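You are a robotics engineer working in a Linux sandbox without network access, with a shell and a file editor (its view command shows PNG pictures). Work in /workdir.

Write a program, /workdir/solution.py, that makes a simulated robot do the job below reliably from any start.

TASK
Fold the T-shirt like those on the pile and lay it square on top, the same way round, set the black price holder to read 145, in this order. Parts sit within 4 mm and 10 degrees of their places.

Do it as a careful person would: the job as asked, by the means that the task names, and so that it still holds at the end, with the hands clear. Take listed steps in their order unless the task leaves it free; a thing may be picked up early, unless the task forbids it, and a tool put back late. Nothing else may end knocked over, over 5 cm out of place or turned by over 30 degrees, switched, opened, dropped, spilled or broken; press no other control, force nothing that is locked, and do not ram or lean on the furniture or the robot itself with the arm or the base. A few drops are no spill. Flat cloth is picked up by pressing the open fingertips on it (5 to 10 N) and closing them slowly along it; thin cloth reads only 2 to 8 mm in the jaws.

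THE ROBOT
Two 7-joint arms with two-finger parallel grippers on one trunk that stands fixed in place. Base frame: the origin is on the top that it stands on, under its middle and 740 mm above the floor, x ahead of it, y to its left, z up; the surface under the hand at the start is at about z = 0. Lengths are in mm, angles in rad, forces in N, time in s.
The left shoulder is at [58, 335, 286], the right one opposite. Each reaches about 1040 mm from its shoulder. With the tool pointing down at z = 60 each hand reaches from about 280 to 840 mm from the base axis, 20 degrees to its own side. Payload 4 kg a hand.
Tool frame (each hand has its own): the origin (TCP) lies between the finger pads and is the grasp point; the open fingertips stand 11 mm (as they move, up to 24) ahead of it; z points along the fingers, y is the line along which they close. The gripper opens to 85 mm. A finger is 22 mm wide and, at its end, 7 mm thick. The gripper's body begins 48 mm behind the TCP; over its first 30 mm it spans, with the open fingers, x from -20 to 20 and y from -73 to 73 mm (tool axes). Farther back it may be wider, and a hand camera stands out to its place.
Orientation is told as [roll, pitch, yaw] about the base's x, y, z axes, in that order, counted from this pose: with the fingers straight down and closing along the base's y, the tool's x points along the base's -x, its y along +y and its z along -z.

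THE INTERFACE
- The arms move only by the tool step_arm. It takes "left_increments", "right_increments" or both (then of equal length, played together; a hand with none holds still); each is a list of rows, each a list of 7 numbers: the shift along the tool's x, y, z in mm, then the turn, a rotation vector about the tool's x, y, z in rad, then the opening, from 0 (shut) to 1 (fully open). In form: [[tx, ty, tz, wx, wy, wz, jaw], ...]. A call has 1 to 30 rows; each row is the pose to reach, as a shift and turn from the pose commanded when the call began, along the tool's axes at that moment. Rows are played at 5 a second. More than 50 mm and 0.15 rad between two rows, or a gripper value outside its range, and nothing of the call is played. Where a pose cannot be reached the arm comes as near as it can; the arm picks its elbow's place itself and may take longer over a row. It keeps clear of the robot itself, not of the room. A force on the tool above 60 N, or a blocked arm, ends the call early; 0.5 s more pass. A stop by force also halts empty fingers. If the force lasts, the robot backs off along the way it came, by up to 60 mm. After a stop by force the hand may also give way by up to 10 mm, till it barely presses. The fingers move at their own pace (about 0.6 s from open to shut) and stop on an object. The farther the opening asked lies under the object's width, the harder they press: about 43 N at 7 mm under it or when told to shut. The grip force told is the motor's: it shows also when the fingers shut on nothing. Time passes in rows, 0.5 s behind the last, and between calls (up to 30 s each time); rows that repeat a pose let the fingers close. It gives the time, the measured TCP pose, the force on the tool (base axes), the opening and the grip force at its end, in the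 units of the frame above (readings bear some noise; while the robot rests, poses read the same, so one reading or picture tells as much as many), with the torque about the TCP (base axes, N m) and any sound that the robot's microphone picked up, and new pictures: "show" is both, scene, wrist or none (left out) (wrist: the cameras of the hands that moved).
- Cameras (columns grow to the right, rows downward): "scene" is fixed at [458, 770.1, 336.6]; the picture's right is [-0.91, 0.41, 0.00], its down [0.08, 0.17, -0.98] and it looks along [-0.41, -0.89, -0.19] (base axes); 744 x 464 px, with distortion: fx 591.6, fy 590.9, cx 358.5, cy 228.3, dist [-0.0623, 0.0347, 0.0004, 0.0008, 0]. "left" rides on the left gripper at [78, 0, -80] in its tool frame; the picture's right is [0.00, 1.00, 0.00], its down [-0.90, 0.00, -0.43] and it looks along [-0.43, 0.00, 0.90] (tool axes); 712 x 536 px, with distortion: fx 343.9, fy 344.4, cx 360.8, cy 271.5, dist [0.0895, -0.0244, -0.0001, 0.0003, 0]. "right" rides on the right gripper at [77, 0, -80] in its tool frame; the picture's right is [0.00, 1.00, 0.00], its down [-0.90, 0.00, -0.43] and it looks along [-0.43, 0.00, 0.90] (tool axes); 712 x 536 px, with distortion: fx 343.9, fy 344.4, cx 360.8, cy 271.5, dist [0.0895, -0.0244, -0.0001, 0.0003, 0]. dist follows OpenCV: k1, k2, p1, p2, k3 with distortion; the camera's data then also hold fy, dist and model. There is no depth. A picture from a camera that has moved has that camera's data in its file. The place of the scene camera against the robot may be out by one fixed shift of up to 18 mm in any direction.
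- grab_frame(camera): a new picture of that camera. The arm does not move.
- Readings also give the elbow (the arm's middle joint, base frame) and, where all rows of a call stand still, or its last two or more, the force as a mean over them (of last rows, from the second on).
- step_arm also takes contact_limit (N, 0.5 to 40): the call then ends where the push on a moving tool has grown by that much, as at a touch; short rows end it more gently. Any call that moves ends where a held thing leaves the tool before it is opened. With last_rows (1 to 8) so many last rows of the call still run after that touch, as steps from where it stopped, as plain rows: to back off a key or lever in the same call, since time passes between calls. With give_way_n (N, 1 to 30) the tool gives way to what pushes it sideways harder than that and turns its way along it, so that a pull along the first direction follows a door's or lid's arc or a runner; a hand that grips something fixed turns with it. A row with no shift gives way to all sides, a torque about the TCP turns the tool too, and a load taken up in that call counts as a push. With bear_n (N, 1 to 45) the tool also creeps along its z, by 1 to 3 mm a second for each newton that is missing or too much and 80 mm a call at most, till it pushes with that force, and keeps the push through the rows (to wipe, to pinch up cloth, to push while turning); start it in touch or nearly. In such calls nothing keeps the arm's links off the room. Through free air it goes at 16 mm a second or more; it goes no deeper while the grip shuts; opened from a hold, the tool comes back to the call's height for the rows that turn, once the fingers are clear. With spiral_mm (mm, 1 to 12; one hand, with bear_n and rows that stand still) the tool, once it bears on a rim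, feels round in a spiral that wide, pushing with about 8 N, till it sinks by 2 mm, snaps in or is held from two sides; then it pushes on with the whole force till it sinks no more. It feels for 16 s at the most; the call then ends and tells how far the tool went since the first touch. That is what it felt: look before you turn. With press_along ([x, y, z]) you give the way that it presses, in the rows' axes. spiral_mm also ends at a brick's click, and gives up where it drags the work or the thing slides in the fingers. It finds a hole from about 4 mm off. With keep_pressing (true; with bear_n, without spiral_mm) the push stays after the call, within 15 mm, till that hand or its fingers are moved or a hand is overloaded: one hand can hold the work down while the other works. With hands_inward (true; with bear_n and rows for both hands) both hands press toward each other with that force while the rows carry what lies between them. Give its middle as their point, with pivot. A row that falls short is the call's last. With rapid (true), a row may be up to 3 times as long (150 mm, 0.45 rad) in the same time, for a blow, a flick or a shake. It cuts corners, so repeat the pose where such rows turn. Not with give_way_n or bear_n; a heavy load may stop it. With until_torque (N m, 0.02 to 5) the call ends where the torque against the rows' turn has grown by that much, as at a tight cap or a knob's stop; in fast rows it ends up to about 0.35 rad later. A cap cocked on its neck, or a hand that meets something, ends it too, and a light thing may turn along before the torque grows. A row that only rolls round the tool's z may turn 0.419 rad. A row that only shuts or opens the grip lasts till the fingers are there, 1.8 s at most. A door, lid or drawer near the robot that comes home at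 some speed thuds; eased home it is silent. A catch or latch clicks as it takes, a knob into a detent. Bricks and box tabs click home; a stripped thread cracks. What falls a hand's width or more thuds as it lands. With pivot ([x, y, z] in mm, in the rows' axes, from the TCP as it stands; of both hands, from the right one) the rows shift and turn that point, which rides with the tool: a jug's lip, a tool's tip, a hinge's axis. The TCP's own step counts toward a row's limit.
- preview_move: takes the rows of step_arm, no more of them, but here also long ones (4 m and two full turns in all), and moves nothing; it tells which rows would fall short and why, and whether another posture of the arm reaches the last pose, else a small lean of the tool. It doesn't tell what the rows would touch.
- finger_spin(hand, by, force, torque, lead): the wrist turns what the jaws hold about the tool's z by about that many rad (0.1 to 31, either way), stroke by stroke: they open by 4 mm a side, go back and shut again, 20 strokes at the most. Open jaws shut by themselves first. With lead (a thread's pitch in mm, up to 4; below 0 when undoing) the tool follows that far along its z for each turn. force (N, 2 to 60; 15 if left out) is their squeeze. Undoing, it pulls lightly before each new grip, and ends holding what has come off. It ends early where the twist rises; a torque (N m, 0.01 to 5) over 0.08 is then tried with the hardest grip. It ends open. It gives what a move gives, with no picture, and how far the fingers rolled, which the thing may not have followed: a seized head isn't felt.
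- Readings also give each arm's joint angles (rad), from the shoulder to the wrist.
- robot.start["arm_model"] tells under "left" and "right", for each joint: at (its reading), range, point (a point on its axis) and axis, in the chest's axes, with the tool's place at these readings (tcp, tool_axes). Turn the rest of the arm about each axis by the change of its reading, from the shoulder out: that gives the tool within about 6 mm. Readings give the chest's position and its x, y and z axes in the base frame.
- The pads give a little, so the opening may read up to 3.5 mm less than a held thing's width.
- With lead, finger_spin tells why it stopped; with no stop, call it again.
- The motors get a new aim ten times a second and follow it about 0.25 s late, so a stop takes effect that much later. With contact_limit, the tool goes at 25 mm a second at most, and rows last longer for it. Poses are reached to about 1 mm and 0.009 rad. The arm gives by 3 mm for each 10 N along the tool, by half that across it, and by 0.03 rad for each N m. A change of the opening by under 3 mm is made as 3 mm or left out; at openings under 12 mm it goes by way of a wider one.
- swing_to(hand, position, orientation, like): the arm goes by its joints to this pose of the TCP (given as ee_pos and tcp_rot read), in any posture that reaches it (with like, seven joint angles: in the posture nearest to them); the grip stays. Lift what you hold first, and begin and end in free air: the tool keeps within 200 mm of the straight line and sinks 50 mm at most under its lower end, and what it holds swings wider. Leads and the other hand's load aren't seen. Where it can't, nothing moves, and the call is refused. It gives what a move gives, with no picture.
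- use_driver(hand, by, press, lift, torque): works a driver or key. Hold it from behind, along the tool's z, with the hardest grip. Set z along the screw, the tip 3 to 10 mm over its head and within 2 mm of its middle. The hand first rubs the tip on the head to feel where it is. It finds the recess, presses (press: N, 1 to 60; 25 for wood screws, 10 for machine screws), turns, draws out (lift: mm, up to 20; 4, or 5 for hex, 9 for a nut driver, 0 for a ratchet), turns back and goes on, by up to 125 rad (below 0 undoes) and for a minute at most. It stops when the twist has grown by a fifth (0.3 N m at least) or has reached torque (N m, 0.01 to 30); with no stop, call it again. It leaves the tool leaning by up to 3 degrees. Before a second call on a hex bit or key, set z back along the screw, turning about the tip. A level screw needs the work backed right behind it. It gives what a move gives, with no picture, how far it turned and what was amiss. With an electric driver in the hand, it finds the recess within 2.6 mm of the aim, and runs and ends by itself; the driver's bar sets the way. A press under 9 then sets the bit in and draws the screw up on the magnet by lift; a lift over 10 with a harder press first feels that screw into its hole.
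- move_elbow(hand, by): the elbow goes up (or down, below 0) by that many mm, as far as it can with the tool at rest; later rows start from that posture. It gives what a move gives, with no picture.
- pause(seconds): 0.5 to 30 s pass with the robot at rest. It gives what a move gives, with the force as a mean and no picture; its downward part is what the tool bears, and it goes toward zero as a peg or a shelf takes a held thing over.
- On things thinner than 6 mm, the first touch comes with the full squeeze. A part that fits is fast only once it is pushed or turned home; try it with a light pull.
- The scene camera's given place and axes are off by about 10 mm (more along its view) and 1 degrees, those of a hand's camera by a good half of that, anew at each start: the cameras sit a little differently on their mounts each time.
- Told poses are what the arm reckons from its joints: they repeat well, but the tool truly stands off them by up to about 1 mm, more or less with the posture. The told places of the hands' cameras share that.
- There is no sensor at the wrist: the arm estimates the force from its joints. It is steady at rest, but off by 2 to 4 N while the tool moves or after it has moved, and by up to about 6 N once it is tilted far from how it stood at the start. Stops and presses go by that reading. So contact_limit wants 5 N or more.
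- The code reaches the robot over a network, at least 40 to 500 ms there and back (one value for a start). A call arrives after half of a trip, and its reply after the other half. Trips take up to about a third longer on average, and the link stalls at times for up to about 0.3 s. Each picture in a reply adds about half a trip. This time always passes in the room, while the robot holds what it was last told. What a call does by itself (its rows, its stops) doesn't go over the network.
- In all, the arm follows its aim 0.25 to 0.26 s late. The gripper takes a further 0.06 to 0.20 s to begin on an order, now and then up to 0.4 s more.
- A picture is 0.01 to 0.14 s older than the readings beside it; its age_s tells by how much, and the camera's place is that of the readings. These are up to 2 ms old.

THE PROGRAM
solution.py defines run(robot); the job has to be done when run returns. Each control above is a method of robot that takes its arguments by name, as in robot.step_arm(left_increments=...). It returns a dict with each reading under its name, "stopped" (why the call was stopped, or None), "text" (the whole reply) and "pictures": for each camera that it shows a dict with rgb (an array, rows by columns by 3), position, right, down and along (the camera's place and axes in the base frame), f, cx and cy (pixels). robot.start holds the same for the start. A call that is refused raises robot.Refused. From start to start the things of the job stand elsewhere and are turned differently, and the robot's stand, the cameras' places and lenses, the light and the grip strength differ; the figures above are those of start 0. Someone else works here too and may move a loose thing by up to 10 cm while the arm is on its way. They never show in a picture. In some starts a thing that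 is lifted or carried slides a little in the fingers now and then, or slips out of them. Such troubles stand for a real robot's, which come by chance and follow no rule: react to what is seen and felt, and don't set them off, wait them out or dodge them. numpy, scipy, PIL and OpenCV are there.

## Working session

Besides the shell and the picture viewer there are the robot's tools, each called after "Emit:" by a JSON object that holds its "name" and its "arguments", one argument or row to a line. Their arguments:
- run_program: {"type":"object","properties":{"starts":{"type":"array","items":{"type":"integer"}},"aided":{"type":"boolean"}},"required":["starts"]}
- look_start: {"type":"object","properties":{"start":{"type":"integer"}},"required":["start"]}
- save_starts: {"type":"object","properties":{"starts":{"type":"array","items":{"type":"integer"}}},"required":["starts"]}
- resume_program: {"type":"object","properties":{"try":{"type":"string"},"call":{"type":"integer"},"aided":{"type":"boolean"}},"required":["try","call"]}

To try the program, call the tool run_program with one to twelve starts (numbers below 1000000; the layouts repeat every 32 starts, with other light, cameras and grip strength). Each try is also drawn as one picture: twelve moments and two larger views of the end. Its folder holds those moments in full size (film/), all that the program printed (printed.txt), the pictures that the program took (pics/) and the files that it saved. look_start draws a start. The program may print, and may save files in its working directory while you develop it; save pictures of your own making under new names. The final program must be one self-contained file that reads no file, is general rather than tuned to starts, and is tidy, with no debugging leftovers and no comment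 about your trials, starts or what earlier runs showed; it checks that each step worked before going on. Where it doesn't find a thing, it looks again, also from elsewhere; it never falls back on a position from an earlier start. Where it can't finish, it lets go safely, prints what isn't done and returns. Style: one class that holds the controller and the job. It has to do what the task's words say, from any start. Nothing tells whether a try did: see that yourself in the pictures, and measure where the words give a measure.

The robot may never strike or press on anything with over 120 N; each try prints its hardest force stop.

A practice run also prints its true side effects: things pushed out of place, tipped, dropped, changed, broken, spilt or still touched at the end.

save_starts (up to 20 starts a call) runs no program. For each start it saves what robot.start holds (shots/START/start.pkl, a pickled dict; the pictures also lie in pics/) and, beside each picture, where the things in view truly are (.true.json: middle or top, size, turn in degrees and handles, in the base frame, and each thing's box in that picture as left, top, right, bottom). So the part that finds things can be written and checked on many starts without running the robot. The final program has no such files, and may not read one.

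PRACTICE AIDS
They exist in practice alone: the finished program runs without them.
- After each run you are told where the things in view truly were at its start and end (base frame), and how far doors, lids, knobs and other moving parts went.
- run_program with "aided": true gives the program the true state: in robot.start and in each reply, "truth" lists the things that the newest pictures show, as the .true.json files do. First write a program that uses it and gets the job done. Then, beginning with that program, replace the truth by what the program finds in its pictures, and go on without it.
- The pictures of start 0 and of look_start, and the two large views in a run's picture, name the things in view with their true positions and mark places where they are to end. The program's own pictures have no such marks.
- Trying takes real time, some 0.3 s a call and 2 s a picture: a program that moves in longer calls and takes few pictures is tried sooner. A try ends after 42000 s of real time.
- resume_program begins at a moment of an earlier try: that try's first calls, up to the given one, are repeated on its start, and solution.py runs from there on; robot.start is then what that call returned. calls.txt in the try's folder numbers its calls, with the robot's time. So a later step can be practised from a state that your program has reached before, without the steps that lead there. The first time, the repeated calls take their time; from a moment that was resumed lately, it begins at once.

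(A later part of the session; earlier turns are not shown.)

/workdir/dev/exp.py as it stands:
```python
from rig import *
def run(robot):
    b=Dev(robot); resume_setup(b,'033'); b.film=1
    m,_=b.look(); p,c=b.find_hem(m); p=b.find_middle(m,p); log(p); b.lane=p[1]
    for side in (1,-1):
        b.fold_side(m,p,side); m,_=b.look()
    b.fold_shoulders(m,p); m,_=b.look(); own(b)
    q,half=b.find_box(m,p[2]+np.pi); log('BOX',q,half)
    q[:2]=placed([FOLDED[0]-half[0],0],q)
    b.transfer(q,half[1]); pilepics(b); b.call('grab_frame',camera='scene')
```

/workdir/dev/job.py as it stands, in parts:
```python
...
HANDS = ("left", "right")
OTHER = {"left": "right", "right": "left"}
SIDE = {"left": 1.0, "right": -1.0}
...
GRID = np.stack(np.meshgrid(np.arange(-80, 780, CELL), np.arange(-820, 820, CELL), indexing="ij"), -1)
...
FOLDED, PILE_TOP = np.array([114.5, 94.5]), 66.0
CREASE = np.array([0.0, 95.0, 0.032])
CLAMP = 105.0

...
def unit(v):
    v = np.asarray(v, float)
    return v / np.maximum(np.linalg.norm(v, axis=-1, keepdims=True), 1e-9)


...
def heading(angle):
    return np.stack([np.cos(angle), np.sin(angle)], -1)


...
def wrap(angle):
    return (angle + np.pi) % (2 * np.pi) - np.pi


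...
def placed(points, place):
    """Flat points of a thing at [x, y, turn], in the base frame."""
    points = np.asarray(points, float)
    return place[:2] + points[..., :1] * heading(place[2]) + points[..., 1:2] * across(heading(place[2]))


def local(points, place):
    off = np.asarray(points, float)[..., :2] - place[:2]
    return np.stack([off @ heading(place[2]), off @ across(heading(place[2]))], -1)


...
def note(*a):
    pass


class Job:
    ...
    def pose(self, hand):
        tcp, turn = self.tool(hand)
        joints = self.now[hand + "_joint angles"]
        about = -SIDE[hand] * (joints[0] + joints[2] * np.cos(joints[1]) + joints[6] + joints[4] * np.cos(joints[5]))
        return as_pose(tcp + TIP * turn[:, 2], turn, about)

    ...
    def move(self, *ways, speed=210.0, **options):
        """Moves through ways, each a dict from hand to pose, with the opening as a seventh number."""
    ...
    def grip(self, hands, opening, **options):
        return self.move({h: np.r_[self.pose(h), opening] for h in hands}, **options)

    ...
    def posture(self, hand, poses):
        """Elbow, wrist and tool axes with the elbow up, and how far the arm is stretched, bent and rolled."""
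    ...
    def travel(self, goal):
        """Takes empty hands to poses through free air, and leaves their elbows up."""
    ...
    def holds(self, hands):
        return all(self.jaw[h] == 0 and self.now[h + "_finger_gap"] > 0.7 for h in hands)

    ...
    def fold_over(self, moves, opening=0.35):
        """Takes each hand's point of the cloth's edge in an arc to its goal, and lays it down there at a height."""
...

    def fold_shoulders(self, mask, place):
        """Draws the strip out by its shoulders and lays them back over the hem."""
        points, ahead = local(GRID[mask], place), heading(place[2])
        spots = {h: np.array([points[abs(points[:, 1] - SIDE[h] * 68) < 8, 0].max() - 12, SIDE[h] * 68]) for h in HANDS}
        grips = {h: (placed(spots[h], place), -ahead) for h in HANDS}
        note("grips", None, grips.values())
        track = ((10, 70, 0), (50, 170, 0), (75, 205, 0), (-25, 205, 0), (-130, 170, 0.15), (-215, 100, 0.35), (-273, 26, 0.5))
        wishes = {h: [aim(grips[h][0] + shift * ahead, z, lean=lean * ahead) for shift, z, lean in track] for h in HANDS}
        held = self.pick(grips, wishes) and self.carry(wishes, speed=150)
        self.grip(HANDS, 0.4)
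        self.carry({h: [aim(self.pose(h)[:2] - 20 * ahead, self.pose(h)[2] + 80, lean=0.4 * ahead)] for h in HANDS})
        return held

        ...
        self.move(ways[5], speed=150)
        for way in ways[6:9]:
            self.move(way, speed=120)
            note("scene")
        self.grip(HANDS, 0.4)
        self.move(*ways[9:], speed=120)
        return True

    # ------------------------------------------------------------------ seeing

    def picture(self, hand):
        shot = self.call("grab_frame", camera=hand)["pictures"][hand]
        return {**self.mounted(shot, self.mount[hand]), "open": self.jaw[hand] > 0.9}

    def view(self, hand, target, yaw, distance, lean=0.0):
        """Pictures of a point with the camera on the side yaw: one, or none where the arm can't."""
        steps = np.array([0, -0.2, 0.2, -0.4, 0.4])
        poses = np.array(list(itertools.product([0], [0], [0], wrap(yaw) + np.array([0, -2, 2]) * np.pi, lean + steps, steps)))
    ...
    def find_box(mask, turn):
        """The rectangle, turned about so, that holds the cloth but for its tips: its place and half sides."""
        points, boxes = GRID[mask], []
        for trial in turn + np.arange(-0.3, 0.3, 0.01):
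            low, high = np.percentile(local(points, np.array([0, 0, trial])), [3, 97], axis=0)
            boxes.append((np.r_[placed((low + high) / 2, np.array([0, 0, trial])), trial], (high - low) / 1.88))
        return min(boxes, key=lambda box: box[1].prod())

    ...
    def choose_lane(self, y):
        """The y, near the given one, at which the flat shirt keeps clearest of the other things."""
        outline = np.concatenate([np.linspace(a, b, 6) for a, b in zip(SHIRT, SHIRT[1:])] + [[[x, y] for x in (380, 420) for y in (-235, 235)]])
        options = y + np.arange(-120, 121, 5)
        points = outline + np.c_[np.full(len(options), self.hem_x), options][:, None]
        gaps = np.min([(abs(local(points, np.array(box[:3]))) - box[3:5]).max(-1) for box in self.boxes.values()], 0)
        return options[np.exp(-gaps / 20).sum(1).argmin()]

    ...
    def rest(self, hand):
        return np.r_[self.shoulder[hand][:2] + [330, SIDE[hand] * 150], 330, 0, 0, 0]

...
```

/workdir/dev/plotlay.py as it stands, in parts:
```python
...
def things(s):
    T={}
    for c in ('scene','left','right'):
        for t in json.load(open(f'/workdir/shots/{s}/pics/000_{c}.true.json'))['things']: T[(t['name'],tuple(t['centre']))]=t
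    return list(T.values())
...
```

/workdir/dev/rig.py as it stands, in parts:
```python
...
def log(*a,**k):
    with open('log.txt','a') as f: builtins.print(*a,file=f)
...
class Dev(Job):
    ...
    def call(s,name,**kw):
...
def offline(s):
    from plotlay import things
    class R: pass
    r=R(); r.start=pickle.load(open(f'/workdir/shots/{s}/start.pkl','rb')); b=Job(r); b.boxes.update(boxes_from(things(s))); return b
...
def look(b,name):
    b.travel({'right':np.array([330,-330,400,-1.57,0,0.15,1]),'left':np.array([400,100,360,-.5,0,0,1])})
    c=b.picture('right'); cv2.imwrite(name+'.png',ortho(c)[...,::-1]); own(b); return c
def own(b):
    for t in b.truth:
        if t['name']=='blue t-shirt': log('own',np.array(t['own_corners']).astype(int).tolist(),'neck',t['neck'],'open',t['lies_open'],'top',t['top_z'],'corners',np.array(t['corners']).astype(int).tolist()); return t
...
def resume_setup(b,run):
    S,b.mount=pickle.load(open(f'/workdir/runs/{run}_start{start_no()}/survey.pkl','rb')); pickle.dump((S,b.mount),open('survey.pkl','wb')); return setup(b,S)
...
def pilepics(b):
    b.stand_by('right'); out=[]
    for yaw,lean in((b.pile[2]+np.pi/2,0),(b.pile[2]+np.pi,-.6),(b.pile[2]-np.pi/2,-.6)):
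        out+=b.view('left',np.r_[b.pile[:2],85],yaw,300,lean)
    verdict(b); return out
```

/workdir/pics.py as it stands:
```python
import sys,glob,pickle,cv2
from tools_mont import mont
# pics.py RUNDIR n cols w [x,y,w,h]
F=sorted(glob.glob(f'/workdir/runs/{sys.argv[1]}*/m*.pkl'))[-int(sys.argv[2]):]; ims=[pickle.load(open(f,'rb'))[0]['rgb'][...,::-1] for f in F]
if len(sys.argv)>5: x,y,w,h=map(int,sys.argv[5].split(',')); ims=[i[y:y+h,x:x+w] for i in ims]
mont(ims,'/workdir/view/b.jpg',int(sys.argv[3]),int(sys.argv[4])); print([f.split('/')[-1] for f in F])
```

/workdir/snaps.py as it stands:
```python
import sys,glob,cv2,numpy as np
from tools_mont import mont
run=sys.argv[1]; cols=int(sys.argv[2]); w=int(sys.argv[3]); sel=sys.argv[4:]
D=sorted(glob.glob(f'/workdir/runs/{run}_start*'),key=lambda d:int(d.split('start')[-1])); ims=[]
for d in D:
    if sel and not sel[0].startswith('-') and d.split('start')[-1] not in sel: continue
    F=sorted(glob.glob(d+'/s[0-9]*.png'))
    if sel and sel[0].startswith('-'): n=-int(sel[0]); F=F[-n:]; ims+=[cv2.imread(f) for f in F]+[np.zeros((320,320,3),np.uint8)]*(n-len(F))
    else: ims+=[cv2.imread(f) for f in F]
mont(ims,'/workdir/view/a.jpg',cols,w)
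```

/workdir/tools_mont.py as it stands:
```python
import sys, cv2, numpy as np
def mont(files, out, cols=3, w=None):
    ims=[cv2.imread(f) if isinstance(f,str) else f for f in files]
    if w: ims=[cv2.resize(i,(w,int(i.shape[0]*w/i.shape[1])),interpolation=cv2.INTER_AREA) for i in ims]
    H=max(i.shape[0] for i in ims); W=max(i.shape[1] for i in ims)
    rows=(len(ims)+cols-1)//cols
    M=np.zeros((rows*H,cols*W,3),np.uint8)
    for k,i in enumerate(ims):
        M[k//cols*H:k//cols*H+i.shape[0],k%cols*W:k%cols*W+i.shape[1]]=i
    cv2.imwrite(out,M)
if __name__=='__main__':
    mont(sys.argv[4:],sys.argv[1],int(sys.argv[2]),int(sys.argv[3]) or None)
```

```bash
cd /workdir; grep -E "BOX|own|VERD|SCOOP|stopped" runs/035_start9/log.txt | cut -c1-250; tail -32 runs/035_start9/log.txt | cut -c1-150; python3 snaps.py 035 4 400; python3 pics.py 035 9 3 520
```

```text
own [[325, -278, 9], [325, -216, 10], [350, -211, 10], [403, -381, 1]] neck [244.0, -240.0, 2.0] open 0.32 top 45.0 corners [[471, -351, 22], [489, -189, 18], [272, -161, 4], [250, -326, 7]]
BOX [ 366.44 -268.82    3.02] [116.03 100.62]
SCOOP ('left', (np.float64(7.7470877632659905), np.float64(2.176563122770986)), array([[ 411.45, -137.32,   80.  ,   -0.42,    0.  ,   -0.7 ],
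SCOOP ('right', (np.float64(31.30309287225541), np.float64(20.53324038215355)), array([[ 332.6 , -396.77,   80.  ,   -0.62,    0.  ,    0.7 ],
[39] step t=201.6 T=384 l[412,-138,17][-0.42,-0.0,-0.7]F[1,-1,2]g48.0 stopped in row 5 (left hand): the force on the tool changed by as much as was asked; the commanded pose now lies on the row's line, as far along as the tool got stopped in row 5 (l
[40] step t=203.3 T=385 r[332,-396,17][-0.62,-0.01,0.7]F[-2,-2,0]g45.6 stopped in row 5 (right hand): the force on the tool changed by as much as was asked; the commanded pose now lies on the row's line, as far along as the tool got stopped in row 5 
VERDICT corners [[93.0, 89.0], [-79.0, 68.0], [-65.0, -102.0], [113.0, -102.0]] own [[54.0, 13.0], [57.0, -52.0], [31.0, -56.0], [-37.0, 103.0]] neck [122.0, -6.0] 68.0 top 115.0 pile [384.0, 67.0, 58.0] 108.0
own [[325, -278, 9], [325, -216, 10], [350, -211, 10], [403, -381, 1]] neck [244.0, -240.0, 2.0] open 0.32 top 45.0 corners [[471, -351, 22], [489, -1
BOX [ 366.44 -268.82    3.02] [116.03 100.62]
SCOOP ('left', (np.float64(7.7470877632659905), np.float64(2.176563122770986)), array([[ 411.45, -137.32,   80.  ,   -0.42,    0.  ,   -0.7 ],
       [ 366.56,  201.88,  196.  ,    0.04,    0.  ,   -0.7 ]]))
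SCOOP ('right', (np.float64(31.30309287225541), np.float64(20.53324038215355)), array([[ 332.6 , -396.77,   80.  ,   -0.62,    0.  ,    0.7 ],
       [ 410.42,  -61.78,  196.  ,   -0.16,    0.  ,    0.7 ]]))
[37] step t=198.8 T=382 l[412,-137,79][-0.42,0.0,-0.7]F[0,-1,1]g48.0 r[332,-397,80][-0.62,0.0,0.7]F[0,2,-1]g48.4  
[38] step t=199.9 T=382 l[411,-137,31][-0.42,0.0,-0.7]F[2,-2,1]g48.0 r[332,-396,30][-0.62,0.0,0.7]F[-2,-1,-1]g48.4  
[39] step t=201.6 T=384 l[412,-138,17][-0.42,-0.0,-0.7]F[1,-1,2]g48.0 stopped in row 5 (left hand): the force on the tool changed by as much as was as
[40] step t=203.3 T=385 r[332,-396,17][-0.62,-0.01,0.7]F[-2,-2,0]g45.6 stopped in row 5 (right hand): the force on the tool changed by as much as was 
[41] step t=205.8 T=397 l[386,-194,17][-0.41,-0.0,-0.7]F[-1,-2,1]g45.9 r[368,-346,17][-0.61,0.0,0.7]F[-1,0,0]g45.6  
[42] step t=217.6 T=518 l[386,-194,17][-0.42,0.01,-0.7]F[0,-2,1]g7.1 r[369,-347,17][-0.61,0.0,0.7]F[-1,0,1]g6.5  
[43] step t=219.9 T=543 l[387,-194,235][-0.41,-0.0,-0.7]F[0,0,1]g7.1 r[368,-345,235][-0.62,0.0,0.7]F[0,2,-1]g4.3  
[44] grab t=None T=544  scene
[45] step t=222.9 T=578 l[288,114,215][0.04,0.0,-0.7]F[2,-2,0]g7.1 r[342,-31,216][-0.16,-0.0,0.7]F[-1,-1,-1]g4.0  
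[46] step t=224.0 T=592 l[289,113,190][0.04,-0.01,-0.7]F[0,0,2]g7.1 r[340,-31,191][-0.16,0.0,0.7]F[0,-2,1]g4.0  
[47] grab t=None T=594  scene
[48] step t=225.7 T=616 l[336,131,136][0.04,-0.0,-0.7]F[1,-2,1]g7.1 r[387,-14,135][-0.16,0.0,0.7]F[-1,2,-1]g4.0  
[49] grab t=None T=618  scene
[50] step t=227.1 T=639 l[369,142,90][0.04,0.0,-0.7]F[0,-2,1]g7.1 r[420,-2,91][-0.16,0.0,0.7]F[1,1,2]g4.0  
[51] grab t=None T=641  scene
[52] step t=228.4 T=658 l[369,142,90][0.04,0.0,-0.7]F[0,-2,0]g34.4 r[420,-3,91][-0.16,0.0,0.7]F[1,1,1]g34.1  
[53] step t=230.6 T=674 l[366,202,196][0.04,0.01,-0.7]F[1,-1,0]g34.4 r[411,-62,196][-0.16,-0.0,0.7]F[-1,1,-1]g34.1  
[54] step t=233.6 T=676 l[366,202,196][0.04,0.0,-0.7]F[1,-2,0]g34.4 r[390,-480,329][0.0,-0.0,0.0]F[-1,2,3]g34.1  
[55] step t=237.4 T=679 l[387,61,270][-1.24,0.01,-0.0]F[-2,-2,-3]g34.4 r[389,-479,329][0.0,0.0,0.0]F[-1,2,3]g34.1  
[56] grab t=None T=680  left
[57] step t=241.7 T=683 l[488,103,234][0.34,-0.6,-0.0]F[-5,-2,1]g34.4 r[390,-479,329][0.0,0.0,0.0]F[-1,2,3]g34.1  
[58] grab t=None T=684  left
[59] step t=245.0 T=686 l[349,169,233][1.92,-0.6,-0.0]F[2,-2,-2]g34.4 r[389,-479,329][0.0,0.0,0.0]F[-1,2,3]g34.1  
[60] grab t=None T=687  left
VERDICT corners [[93.0, 89.0], [-79.0, 68.0], [-65.0, -102.0], [113.0, -102.0]] own [[54.0, 13.0], [57.0, -52.0], [31.0, -56.0], [-37.0, 103.0]] neck 
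[61] grab t=None T=688  scene
['m036_right.pkl', 'm044_scene.pkl', 'm047_scene.pkl', 'm049_scene.pkl', 'm051_scene.pkl', 'm056_left.pkl', 'm058_left.pkl', 'm060_left.pkl', 'm061_scene.pkl']
```

View /workdir/view/a.jpg

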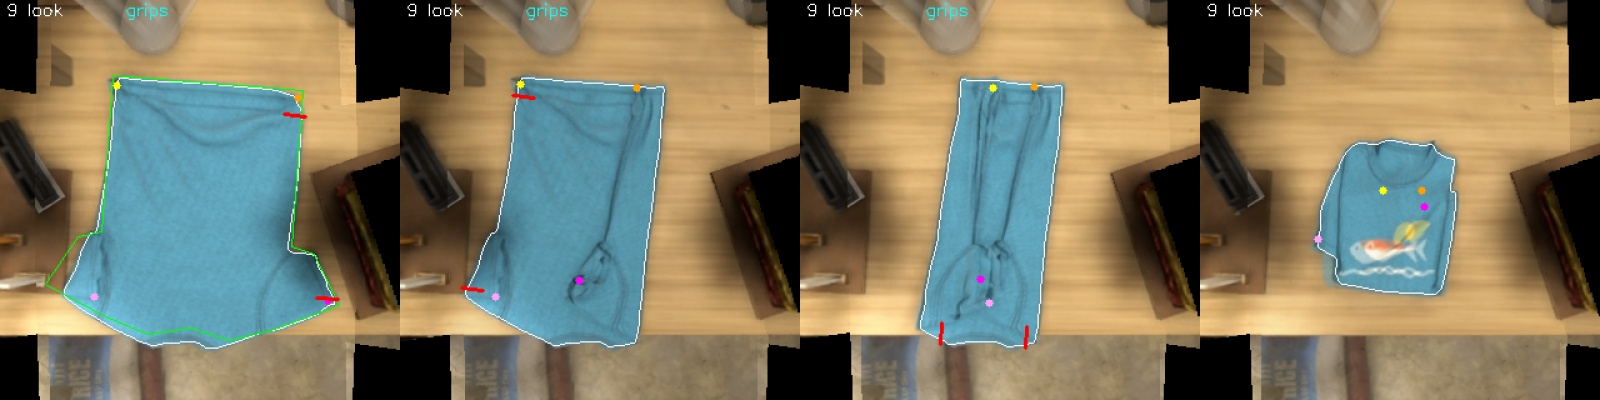

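View /workdir/view/b.jpg

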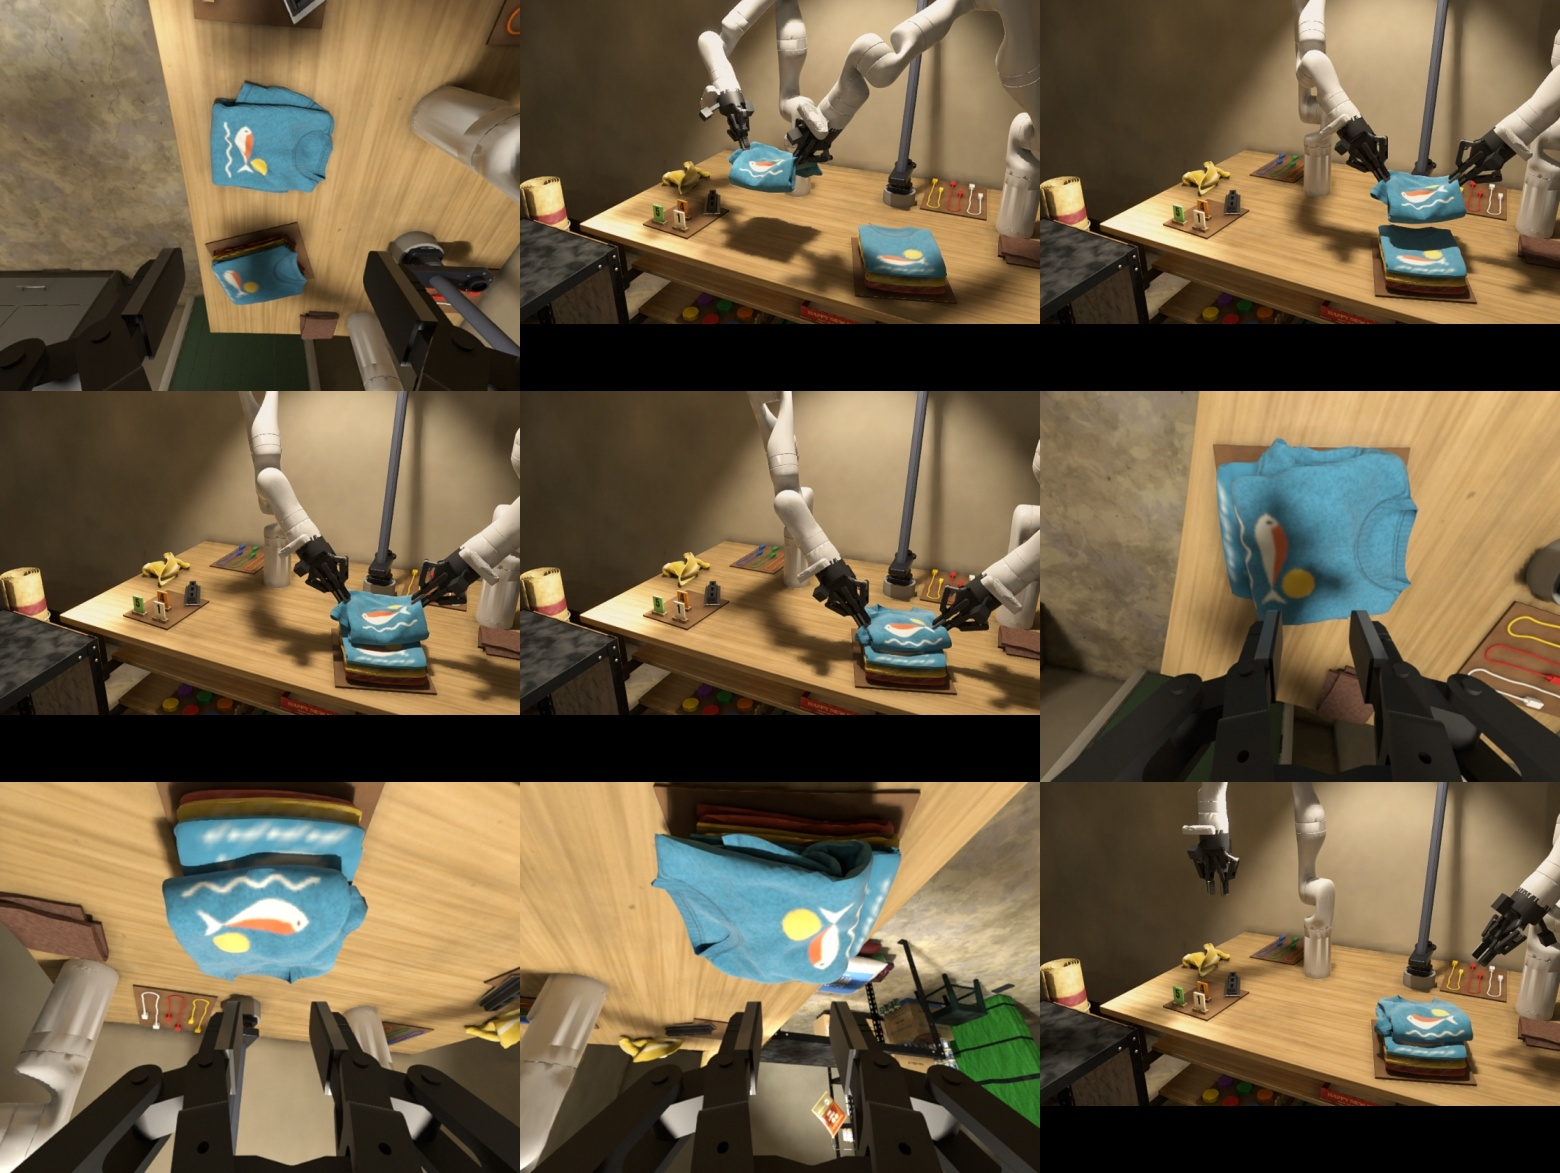

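```bash
cd /workdir
cp dev/job.py dev/job_m1.py; python3 - <<'E'
s=open('dev/job.py').read()
s=s.replace("CREASE = np.array([0.0, 95.0, 0.032])\nCLAMP = 105.0","CREASE = np.array([0.0, 98.0, 0.017])\nCLAMP = 60.0")
a=s.index("    def fold_shoulders"); b=s.index("    # ------------------------------------------------------------------ seeing\n")
s=s[:a]+'''    def fold_hem(self, mask, place):
        """Lays the strip's hem over its shoulders, a little short of them."""
        points, moves = local(GRID[mask], place), {}
        for hand in HANDS:
            side = SIDE[hand] * np.sign(np.cos(place[2]))
            y = side * (np.percentile(side * points[points[:, 0] < 50, 1], 98) - 17)
            x = points[abs(points[:, 1] - y) < 8, 0].min() + 11
            moves[hand] = (*placed([[x, y], [points[:, 0].max() - 54, y]], place), 30)
        note("grips", None, [(a, unit(b - a)) for a, b, _ in moves.values()])
        return self.fold_over(moves)

    def scoops(self, packet, half):
        """For each hand, how it best takes the packet by its side and turns it over onto the pile."""
        length = 2 * half[0] - CLAMP
        here = np.r_[placed([half[0] - CLAMP, 0], packet), packet[2]]
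        there = np.r_[placed([half[0] - CLAMP, 0], self.pile), packet[2] + wrap(self.pile[2] + np.pi - packet[2])]
        stations = [(here, 0, 62, 80, 0), (here, 0, 62, 10, 0), (here, 0, 0, 10, 0),
                    (here, -10, 0, 70, 0.15), (here, -45, 0, 150, 0.33), (here, -80, 0, PILE_TOP + length + 50, 0.5),
                    (there, length - 10, 0, PILE_TOP + length + 50, 0.5), (there, length - 10, 0, PILE_TOP + length - 5, 0.5)]
        stations += [(there, (length - 10) * (1 - np.sin(np.pi * (roll - 0.5))), 0, PILE_TOP + 24 + (length - 34) * np.cos(np.pi * (roll - 0.5)), roll - 0.08)
                     for roll in (0.67, 0.83)]
        stations += [(there, 0, 0, PILE_TOP + 50, 0.88), (there, 0, 0, PILE_TOP + 24, 1), (there, 0, 60, PILE_TOP + 30, 1), (there, 0, 60, PILE_TOP + 130, 1)]
        ways = {}
        for hand in HANDS:
            side, options = SIDE[hand] * np.sign(np.cos(packet[2])), []
            for toe, tilt, camera in itertools.product(np.arange(-0.7, 0.71, 0.1), (0.55, 0.7, 0.85), (0, np.pi)):
                way = []
                for place, ahead, back, z, roll in stations:
                    inward = side * (toe * np.cos(np.pi * roll) - np.pi / 2)
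                    yaw = inward + side * (np.pi / 2 - np.pi * roll) + camera
                    way.append(np.r_[placed([ahead, side * (half[1] - 26)] - back * heading(inward), place), z, place[2] + yaw, tilt * heading(inward - yaw)])
                way = np.array(way)
                way[:, 3] -= 2 * np.pi * np.round(self.posture(hand, way)[5].mean() / (2 * np.pi))
                away = np.broadcast_to(self.rest(OTHER[hand]), way.shape)
                strain = self.strain({hand: way, OTHER[hand]: away}).max()
                options.append((strain + 25 * abs(toe) ** 2 + 20 * abs(tilt - 0.75) + 2 * abs(self.posture(hand, way)[5]).max(), strain, way, toe, tilt, camera))
            ways[hand] = min(options, key=lambda option: option[0])
            note("scoop", (hand, np.round([*ways[hand][:2], *ways[hand][3:]], 2)))
        return [{h: ways[h][2][k] for h in HANDS} for k in range(len(stations))]

    def transfer(self, packet, half):
        """Scoops the packet up by its sides near the open end, and lays it on the pile face up, the fold first."""
        ways = self.scoops(packet, half)
        self.travel({h: np.r_[ways[0][h], 0.65] for h in HANDS})
        self.move({h: ways[1][h] + [0, 0, 24, 0, 0, 0] for h in HANDS})
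        for hand in HANDS:
            self.move({hand: ways[1][hand]}, speed=25, contact_limit=5)
        level = {h: np.r_[ways[2][h][:2], self.pose(h)[2], ways[2][h][3:]] for h in HANDS}
        self.move(level, speed=60)
        self.move(*[{h: np.r_[level[h], opening] for h in HANDS} for opening in (0.5, 0.35, 0.2, 0, 0)])
        if not self.holds(HANDS):
            return False
        self.move(*ways[3:6], speed=150)
        note("scene")
        self.move(*ways[6:8], speed=150)
        note("scene")
        self.move(*ways[8:11], speed=120)
        note("scene")
        self.move(ways[11], speed=120)
        self.grip(HANDS, 0.4)
        self.move(*ways[12:], speed=120)
        return True

'''+s[b:]
open('dev/job.py','w').write(s)
open('dev/t6.py','w').write('''from rig import *
import time
from plotlay import things
for s in range(32):
    out=[]; job.note=lambda k,a: out.append(f'{a[0][0]}{a[1]}')
    b=offline(s); T=[t for t in things(s) if t['name']=='folded t-shirt']
    if not T: continue
    P=max(T,key=lambda t:t['centre'][2])
    B=s in(0,3,21); a=np.radians(P['yaw']+90); a0=0 if B else np.pi; a=a0+wrap(2*(a-a0))/2
    b.pile=np.r_[P['centre'][:2],a]; b.edge=746 if B else 557; b.hem_x=146; lane=b.choose_lane(-200)
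    w=b.scoops(np.array([380 if B else 450,lane,a0+np.pi]),[108,90]); 
    print(s,b.pile,round(lane),*out,b.strain({h:np.array([x[h] for x in w]) for h in HANDS}).max(-1).round().astype(int))
''')
E
cd dev && python3 t6.py; cat plotlay.py | head -14
```

```text
1 [328.    86.     2.55] -225 l[ 7.53  0.18 -0.2   0.7   3.14] r[18.17  0.    0.6   0.55  3.14] [0 0 0 0 0 0 0 0 0 0 0 0 0 0]
2 [289.    84.     3.53] -215 l[45.96 28.85  0.7   0.7   3.14] r[ 5.62  0.18 -0.    0.7   3.14] [ 0  0  0  7  0  0  0  0 11 25 29 27  2  0]
4 [297.    65.     2.91] -235 l[12.39  6.09 -0.    0.7   3.14] r[11.67  0.18  0.5   0.7   3.14] [0 6 0 0 0 0 0 0 0 0 0 2 0 0]
5 [375.    84.     2.69] -240 l[15.79  3.11 -0.5   0.7   3.14] r[11.69  0.18  0.5   0.7   3.14] [3 0 0 0 0 0 0 0 0 0 0 0 0 0]
6 [334.   128.     2.67] -230 l[ 6.76  0.18 -0.1   0.7   3.14] r[11.67  0.18  0.5   0.7   3.14] [0 0 0 0 0 0 0 0 0 0 0 0 0 0]
7 [355.    95.     3.33] -235 l[8.32 0.18 0.3  0.7  3.14] r[ 5.61  0.18 -0.    0.7   3.14] [0 0 0 0 0 0 0 0 0 0 0 0 0 0]
8 [358.   62.    2.9] -265 l[21.41 12.63 -0.3   0.7   3.14] r[7.83 0.18 0.3  0.7  3.14] [13 12  7  0  0  0  0  0  0  0  0  0  0  0]
9 [383.    67.     3.46] -245 l[17.51  7.84  0.4   0.7   3.14] r[ 5.6   0.18 -0.    0.7   3.14] [0 8 0 0 0 0 0 0 0 0 0 0 0 0]
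10 [301.   140.     2.95] -190 l[9.61 0.18 0.4  0.7  3.14] r[7.78 0.18 0.3  0.7  3.14] [0 0 0 0 0 0 0 0 0 0 0 0 0 0]
11 [378.   68.    3.3] -255 l[9.9  0.18 0.4  0.7  3.14] r[5.86 0.18 0.1  0.7  3.14] [0 0 0 0 0 0 0 0 0 0 0 0 0 0]
12 [313.    69.     2.84] -240 l[ 9.33  2.7  -0.1   0.7   3.14] r[11.68  0.18  0.5   0.7   3.14] [0 3 0 0 0 0 0 0 0 0 0 0 0 0]
13 [328.   106.     3.11] -220 l[11.5   4.49  0.2   0.7   3.14] r[5.86 0.18 0.1  0.7  3.14] [0 4 0 0 0 0 0 0 0 0 0 0 0 0]
14 [365.    71.     3.44] -235 l[17.09  5.59  0.5   0.7   3.14] r[ 5.61  0.18 -0.    0.7   3.14] [0 6 0 0 0 0 0 0 0 0 0 0 0 0]
15 [348.   78.    3.4] -235 l[9.85 0.23 0.4  0.7  3.14] r[ 5.61  0.18 -0.    0.7   3.14] [0 0 0 0 0 0 0 0 0 0 0 0 0 0]
16 [363.   115.     3.33] -220 l[8.24 0.18 0.3  0.7  3.14] r[ 5.61  0.18 -0.    0.7   3.14] [0 0 0 0 0 0 0 0 0 0 0 0 0 0]
17 [329.   118.     3.53] -215 l[18.13  3.79  0.6   0.85  3.14] r[ 5.62  0.18 -0.    0.7   3.14] [0 2 2 0 0 0 0 0 0 2 2 4 0 0]
18 [323.   132.     2.93] -210 l[8.2  0.18 0.3  0.7  3.14] r[7.79 0.18 0.3  0.7  3.14] [0 0 0 0 0 0 0 0 0 0 0 0 0 0]
19 [394.    60.     3.28] -265 l[10.71  0.93  0.4   0.7   3.14] r[5.85 0.18 0.1  0.7  3.14] [0 1 0 0 0 0 0 0 0 0 0 0 0 0]
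20 [337.    92.     2.67] -250 l[9.87 0.18 0.4  0.7  3.14] r[14.35  0.18  0.6   0.7   3.14] [0 0 0 0 0 0 0 0 0 0 0 0 0 0]
22 [359.  130.    3.6] -210 l[13.99  0.18  0.6   0.7   3.14] r[ 5.62  0.18 -0.    0.7   3.14] [0 0 0 0 0 0 0 0 0 0 0 0 0 0]
23 [355.    92.     3.04] -230 l[19.27  5.3   0.6   0.7   3.14] r[5.86 0.18 0.1  0.7  3.14] [0 2 0 5 0 0 0 0 0 0 0 0 0 0]
24 [313.    90.     3.05] -220 l[18.43 10.36  0.3   0.7   3.14] r[7.8  0.18 0.3  0.7  3.14] [ 0 10  0  0  0  0  0  0  0  0  0  0  0  0]
25 [290.    98.     2.86] -195 l[ 6.31  0.18 -0.    0.7   3.14] r[12.83  1.4   0.5   0.7   3.14] [0 0 0 0 0 0 0 0 0 0 0 0 1 0]
26 [374.    99.     3.44] -230 l[9.77 0.18 0.4  0.7  3.14] r[ 5.61  0.18 -0.    0.7   3.14] [0 0 0 0 0 0 0 0 0 0 0 0 0 0]
27 [356.    95.     3.32] -235 l[8.31 0.18 0.3  0.7  3.14] r[5.86 0.18 0.1  0.7  3.14] [0 0 0 0 0 0 0 0 0 0 0 0 0 0]
28 [350.   106.     3.35] -210 l[9.68 0.18 0.4  0.7  3.14] r[ 5.62  0.18 -0.    0.7   3.14] [0 0 0 0 0 0 0 0 0 0 0 0 0 0]
29 [386.    81.     2.86] -245 l[21.19  3.79  0.7   0.85  3.14] r[6.59 0.18 0.2  0.7  3.14] [0 2 2 0 0 0 0 0 0 0 0 4 0 0]
30 [316.   106.     3.23] -210 l[11.6   0.18  0.5   0.7   3.14] r[ 5.62  0.18 -0.    0.7   3.14] [0 0 0 0 0 0 0 0 0 0 0 0 0 0]
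31 [355.   133.     2.88] -210 l[13.2   2.88 -0.4   0.7   3.14] r[6.59 0.18 0.2  0.7  3.14] [0 0 0 0 0 0 0 0 0 0 0 3 0 0]
import json,cv2,numpy as np,sys
sys.path.insert(0,'/workdir'); from tools_mont import mont
def things(s):
    T={}
    for c in ('scene','left','right'):
        for t in json.load(open(f'/workdir/shots/{s}/pics/000_{c}.true.json'))['things']: T[(t['name'],tuple(t['centre']))]=t
    return list(T.values())
if __name__=='__main__':
  ims=[]
  for s in range(32):
    k=.36; im=np.full((int(620*k),int(950*k),3),255,np.uint8); P=lambda p:(int((p[1]+680)*k),int((p[0]+20)*k))
    for c,r in(((60,-330),46),((60,330),46),((0,0),55)): cv2.circle(im,P(c),int(r*k),(90,90,90),-1)
    cv2.line(im,P((557,-800)),P((557,400)),(0,0,0))
    for t in things(s):
```

```bash
cd /workdir && grep -n grab runs/035_start9/calls.txt | tail -16 | cut -c1-100; cat > dev/exp.py <<'E'
from rig import *
def run(robot):
    b=Dev(robot); resume_setup(b,'033'); b.film=1; b.lane=-233
    m,_=b.look(); p,half=b.find_box(m,0); log('STRIP',p,half)
    b.fold_hem(m,p); m,_=b.look(); own(b)
    q,half=b.find_box(m,p[2]); log('BOX',q,half)
    b.transfer(q,half); pilepics(b); b.call('grab_frame',camera='scene')
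E
```

```text
47:47 113.4 s grab_frame
48:48 113.5 s grab_frame
58:58 137.7 s grab_frame
59:59 137.8 s grab_frame
68:68 161.1 s grab_frame
69:69 161.2 s grab_frame
79:79 193.4 s grab_frame
80:80 193.5 s grab_frame
88:88 220.0 s grab_frame
91:91 224.1 s grab_frame
93:93 225.8 s grab_frame
95:95 227.1 s grab_frame
100:100 237.4 s grab_frame
102:102 241.8 s grab_frame
104:104 245.1 s grab_frame
105:105 245.2 s grab_frame
```

Emit:
{"name": "resume_program", "arguments": {
  "try": "035_start9",
  "call": 69,
  "aided": true
}}

```text
start 9: the program ran to its end; ended at 272 s after 40 calls; force stops 0; side effects: none; picture: runs/036_start9/film.png
truly, at the start (base frame, mm): blue t-shirt middle [300.0, -197.0, 32.0], its own corners (two of the hem, then the upper outer ends) [[304.0, -276.0, 1.0], [295.0, -204.0, 1.0], [398.0, -148.0, 1.0], [223.0, -252.0, 1.0]], the middle of its top edge [322.0, -113.0, 5.0], 20% lying open; price holder middle [283.0, -529.0, 17.0], turned -147.0 degrees; number tile middle [463.0, -514.0, 35.0], turned 87.0 degrees; number tile middle [401.0, -551.0, 35.0], turned 87.0 degrees; number tile middle [459.0, -594.0, 35.0], turned 87.0 degrees; folded t-shirt middle [383.0, 67.0, 58.0], turned 108.0 degrees; folded t-shirt middle [387.0, 67.0, 37.0], turned 109.0 degrees; number board middle [386.0, -550.0, 8.0], turned 87.0 degrees; folded t-shirt middle [377.0, 68.0, 16.0], turned 107.0 degrees; shirt board middle [382.0, 68.0, 3.0], turned 108.0 degrees
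truly, at the end (base frame, mm): blue t-shirt middle [375.0, 65.0, 88.0], its own corners (two of the hem, then the upper outer ends) [[309.0, -5.0, 70.0], [320.0, 69.0, 78.0], [370.0, 55.0, 88.0], [334.0, 76.0, 90.0]], the middle of its top edge [296.0, 54.0, 77.0], 23% lying open; price holder middle [283.0, -529.0, 17.0], turned -147.0 degrees; number tile middle [463.0, -514.0, 35.0], turned 87.0 degrees; number tile middle [401.0, -551.0, 35.0], turned 87.0 degrees; number tile middle [459.0, -594.0, 35.0], turned 87.0 degrees; folded t-shirt middle [384.0, 67.0, 58.0], turned 108.0 degrees; folded t-shirt middle [387.0, 67.0, 37.0], turned 109.0 degrees; folded t-shirt middle [377.0, 68.0, 16.0], turned 107.0 degrees; shirt board middle [382.0, 68.0, 3.0], turned 108.0 degrees; brown duster middle [194.0, 347.0, 12.0], its own corners [[230.0, 286.0, 3.0], [239.0, 303.0, 5.0], [258.0, 306.0, 3.0], [242.0, 292.0, 20.0]], 30% lying open; number board middle [386.0, -550.0, 8.0], turned 87.0 degrees
```

```bash
cd /workdir; cat runs/036_start9/log.txt | cut -c1-190; python3 pics.py 036 9 3 520
```

```text
lane -254.25081967213114 558.0
[1] step t=167.4 T=9 l[370,-103,399][1.57,-0.12,-0.0]F[0,-2,-2]g85.2 r[370,-363,400][-1.57,-0.12,0.0]F[-1,1,1]g85.2  
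[2] grab t=None T=10  left
[3] grab t=None T=10  right
STRIP [ 359.79 -258.71   -0.14] [209.6   87.08]
DO grips
pick cost 11.3 worst 0.6 l [1.68,-0.32,0.09] [1.67,-0.75,0.03] [1.67,-0.4,0.08] [1.64,-0.21,0.04] [1.63,-0.14,0.26] [1.63,-0.22,0.19] ; r [0.9,-0.39,0.29] [0.89,-0.51,0.05] [0.94,-0.24,0.2] 
[4] step t=174.6 T=16 l[166,-168,80][1.68,-0.33,0.09]F[-1,0,0]g30.4 r[156,-295,81][0.89,-0.39,0.3]F[0,1,2]g29.1  
[5] swin t=176.9 T=17 r[157,-296,80][0.9,-0.38,0.29]F[0,0,1]g29.1  
[6] step t=178.9 T=22 l[166,-161,8][1.67,-0.76,0.02]F[2,0,5]g30.4 r[161,-293,9][0.89,-0.52,0.05]F[0,0,7]g29.1  
[7] step t=181.1 T=37 l[166,-163,8][1.67,-0.76,0.02]F[2,2,9]g30.4 r[161,-293,9][0.89,-0.52,0.05]F[1,1,8]g29.1  
[8] step t=183.8 T=58 l[168,-164,8][1.67,-0.77,0.02]F[4,0,11]g2.8 r[161,-293,9][0.89,-0.52,0.05]F[1,0,8]g2.5  
[9] step t=189.5 T=103 l[529,-218,22][1.54,-0.09,0.04]F[-1,-2,0]g2.8 r[514,-344,26][0.78,-0.09,0.3]F[0,2,-1]g2.5  
[10] step t=190.7 T=112 l[529,-218,22][1.54,-0.09,0.04]F[-1,-2,0]g29.4 r[514,-344,26][0.78,-0.09,0.3]F[0,2,-1]g29.1  
[11] step t=191.7 T=118 l[548,-221,102][1.55,-0.29,0.12]F[-2,-2,0]g29.4 r[533,-347,107][0.78,-0.24,0.32]F[2,1,1]g29.1  
[12] step t=196.7 T=124 l[371,-103,400][1.57,-0.12,0.0]F[-1,0,0]g83.1 r[370,-364,400][-1.57,-0.12,0.0]F[1,0,1]g85.2  
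[13] grab t=None T=125  left
[14] grab t=None T=125  right
own [[560, -324, 15], [532, -264, 26], [468, -282, 16], [509, -268, 22]] neck [572.0, -286.0, -2.0] open 0.28 top 55.0 corners [[538, -388, 10], [574, -199, 6], [368, -166, 13], [363, -343, 
BOX [ 465.54 -275.     -0.18] [102.67  91.73]
SCOOP ('left', array([14.77,  2.18,  0.5 ,  0.7 ,  3.14]))
SCOOP ('right', array([17.05,  4.59, -0.4 ,  0.55,  3.14]))
[15] step t=203.8 T=130 l[405,317,296][2.64,0.01,0.09]F[-3,-2,-1]g55.2 r[507,-407,78][-2.93,0.01,-0.55]F[-1,1,1]g55.2  
[16] step t=207.8 T=133 l[501,-159,82][3.46,-0.01,0.7]F[1,0,-1]g55.2 r[509,-408,80][-2.92,0.0,-0.55]F[-1,1,0]g55.2  
[17] swin t=209.6 T=134 r[509,-408,80][-2.92,-0.0,-0.55]F[0,1,0]g55.2  
[18] step t=210.8 T=134 l[500,-160,34][3.47,0.0,0.7]F[0,-1,0]g55.2 r[509,-408,34][-2.93,0.0,-0.55]F[1,1,1]g55.2  
[19] step t=212.4 T=135 l[499,-159,18][3.47,0.0,0.7]F[1,-1,1]g55.2 stopped in row 5 (left hand): the force on the tool changed by as much as was asked; the commanded pose now lies on the row
[20] step t=214.2 T=137 r[509,-408,14][-2.93,0.0,-0.55]F[0,1,3]g55.2 stopped in row 5 (right hand): the force on the tool changed by as much as was asked; the commanded pose now lies on the 
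[21] step t=216.7 T=148 l[519,-217,18][3.47,0.0,0.7]F[1,1,2]g55.2 r[495,-348,14][-2.92,0.0,-0.55]F[1,0,0]g55.2  
[22] step t=233.1 T=300 l[519,-218,18][3.46,0.0,0.7]F[1,-1,0]g7.8 r[496,-347,14][-2.92,-0.01,-0.55]F[-1,1,2]g7.1  
[23] step t=239.1 T=379 l[440,-204,262][1.4,-0.7,0.0]F[-1,-1,0]g7.1 r[417,-332,261][-1.76,-0.54,-0.0]F[1,2,-1]g6.8  
[24] grab t=None T=381  scene
[25] step t=242.8 T=433 l[453,160,206][1.9,-0.7,-0.01]F[2,-2,0]g7.1 r[494,36,208][-1.23,-0.56,0.0]F[1,1,0]g6.8  
[26] grab t=None T=434  scene
[27] step t=247.7 T=515 l[323,114,116][0.26,-0.26,-0.66]F[1,-2,0]g7.1 r[367,-11,116][-0.41,-0.2,0.51]F[-1,0,2]g6.5  
[28] grab t=None T=518  scene
[29] step t=249.6 T=549 l[324,113,90][-0.17,-0.0,-0.7]F[-1,-1,3]g7.1 r[367,-10,90][-0.06,-0.01,0.55]F[0,0,3]g6.5  
[30] step t=250.9 T=567 l[323,113,90][-0.16,-0.0,-0.7]F[-1,-1,2]g34.1 r[367,-10,90][-0.06,0.0,0.55]F[0,-1,1]g34.4  
[31] step t=253.1 T=581 l[333,174,196][-0.16,0.0,-0.7]F[2,2,0]g34.4 r[364,-69,196][-0.06,-0.0,0.54]F[0,0,1]g34.4  
[32] step t=256.2 T=583 l[333,174,196][-0.16,0.0,-0.7]F[2,2,0]g34.1 r[390,-481,329][-0.0,-0.0,0.0]F[-2,2,1]g34.4  
[33] swin t=260.5 T=586 r[390,-480,330][-0.0,-0.0,-0.0]F[-2,1,3]g34.4  
[34] step t=264.1 T=588 l[387,60,269][-1.23,0.0,0.0]F[-2,-1,-1]g34.4 r[390,-480,330][-0.0,-0.0,-0.0]F[-2,1,2]g34.4  
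[35] grab t=None T=589  left
[36] step t=268.6 T=592 l[488,104,233][0.34,-0.61,-0.0]F[-5,1,0]g34.4 r[390,-480,330][-0.0,-0.0,-0.0]F[-1,1,2]g34.4  
[37] grab t=None T=592  left
[38] step t=271.9 T=594 l[349,170,233][1.9,-0.6,-0.01]F[1,-1,0]g34.1 r[390,-480,330][-0.0,-0.0,-0.0]F[-1,1,3]g34.4  
[39] grab t=None T=595  left
VERDICT corners [[95.0, 85.0], [-67.0, 91.0], [-75.0, -86.0], [95.0, -77.0]] own [[94.0, 45.0], [60.0, -22.0], [17.0, 7.0], [45.0, -24.0]] neck [88.0, -15.0] 77.0 top 124.0 pile [384.0, 67.0
[40] grab t=None T=596  scene
['m013_left.pkl', 'm014_right.pkl', 'm024_scene.pkl', 'm026_scene.pkl', 'm028_scene.pkl', 'm035_left.pkl', 'm037_left.pkl', 'm039_left.pkl', 'm040_scene.pkl']
```

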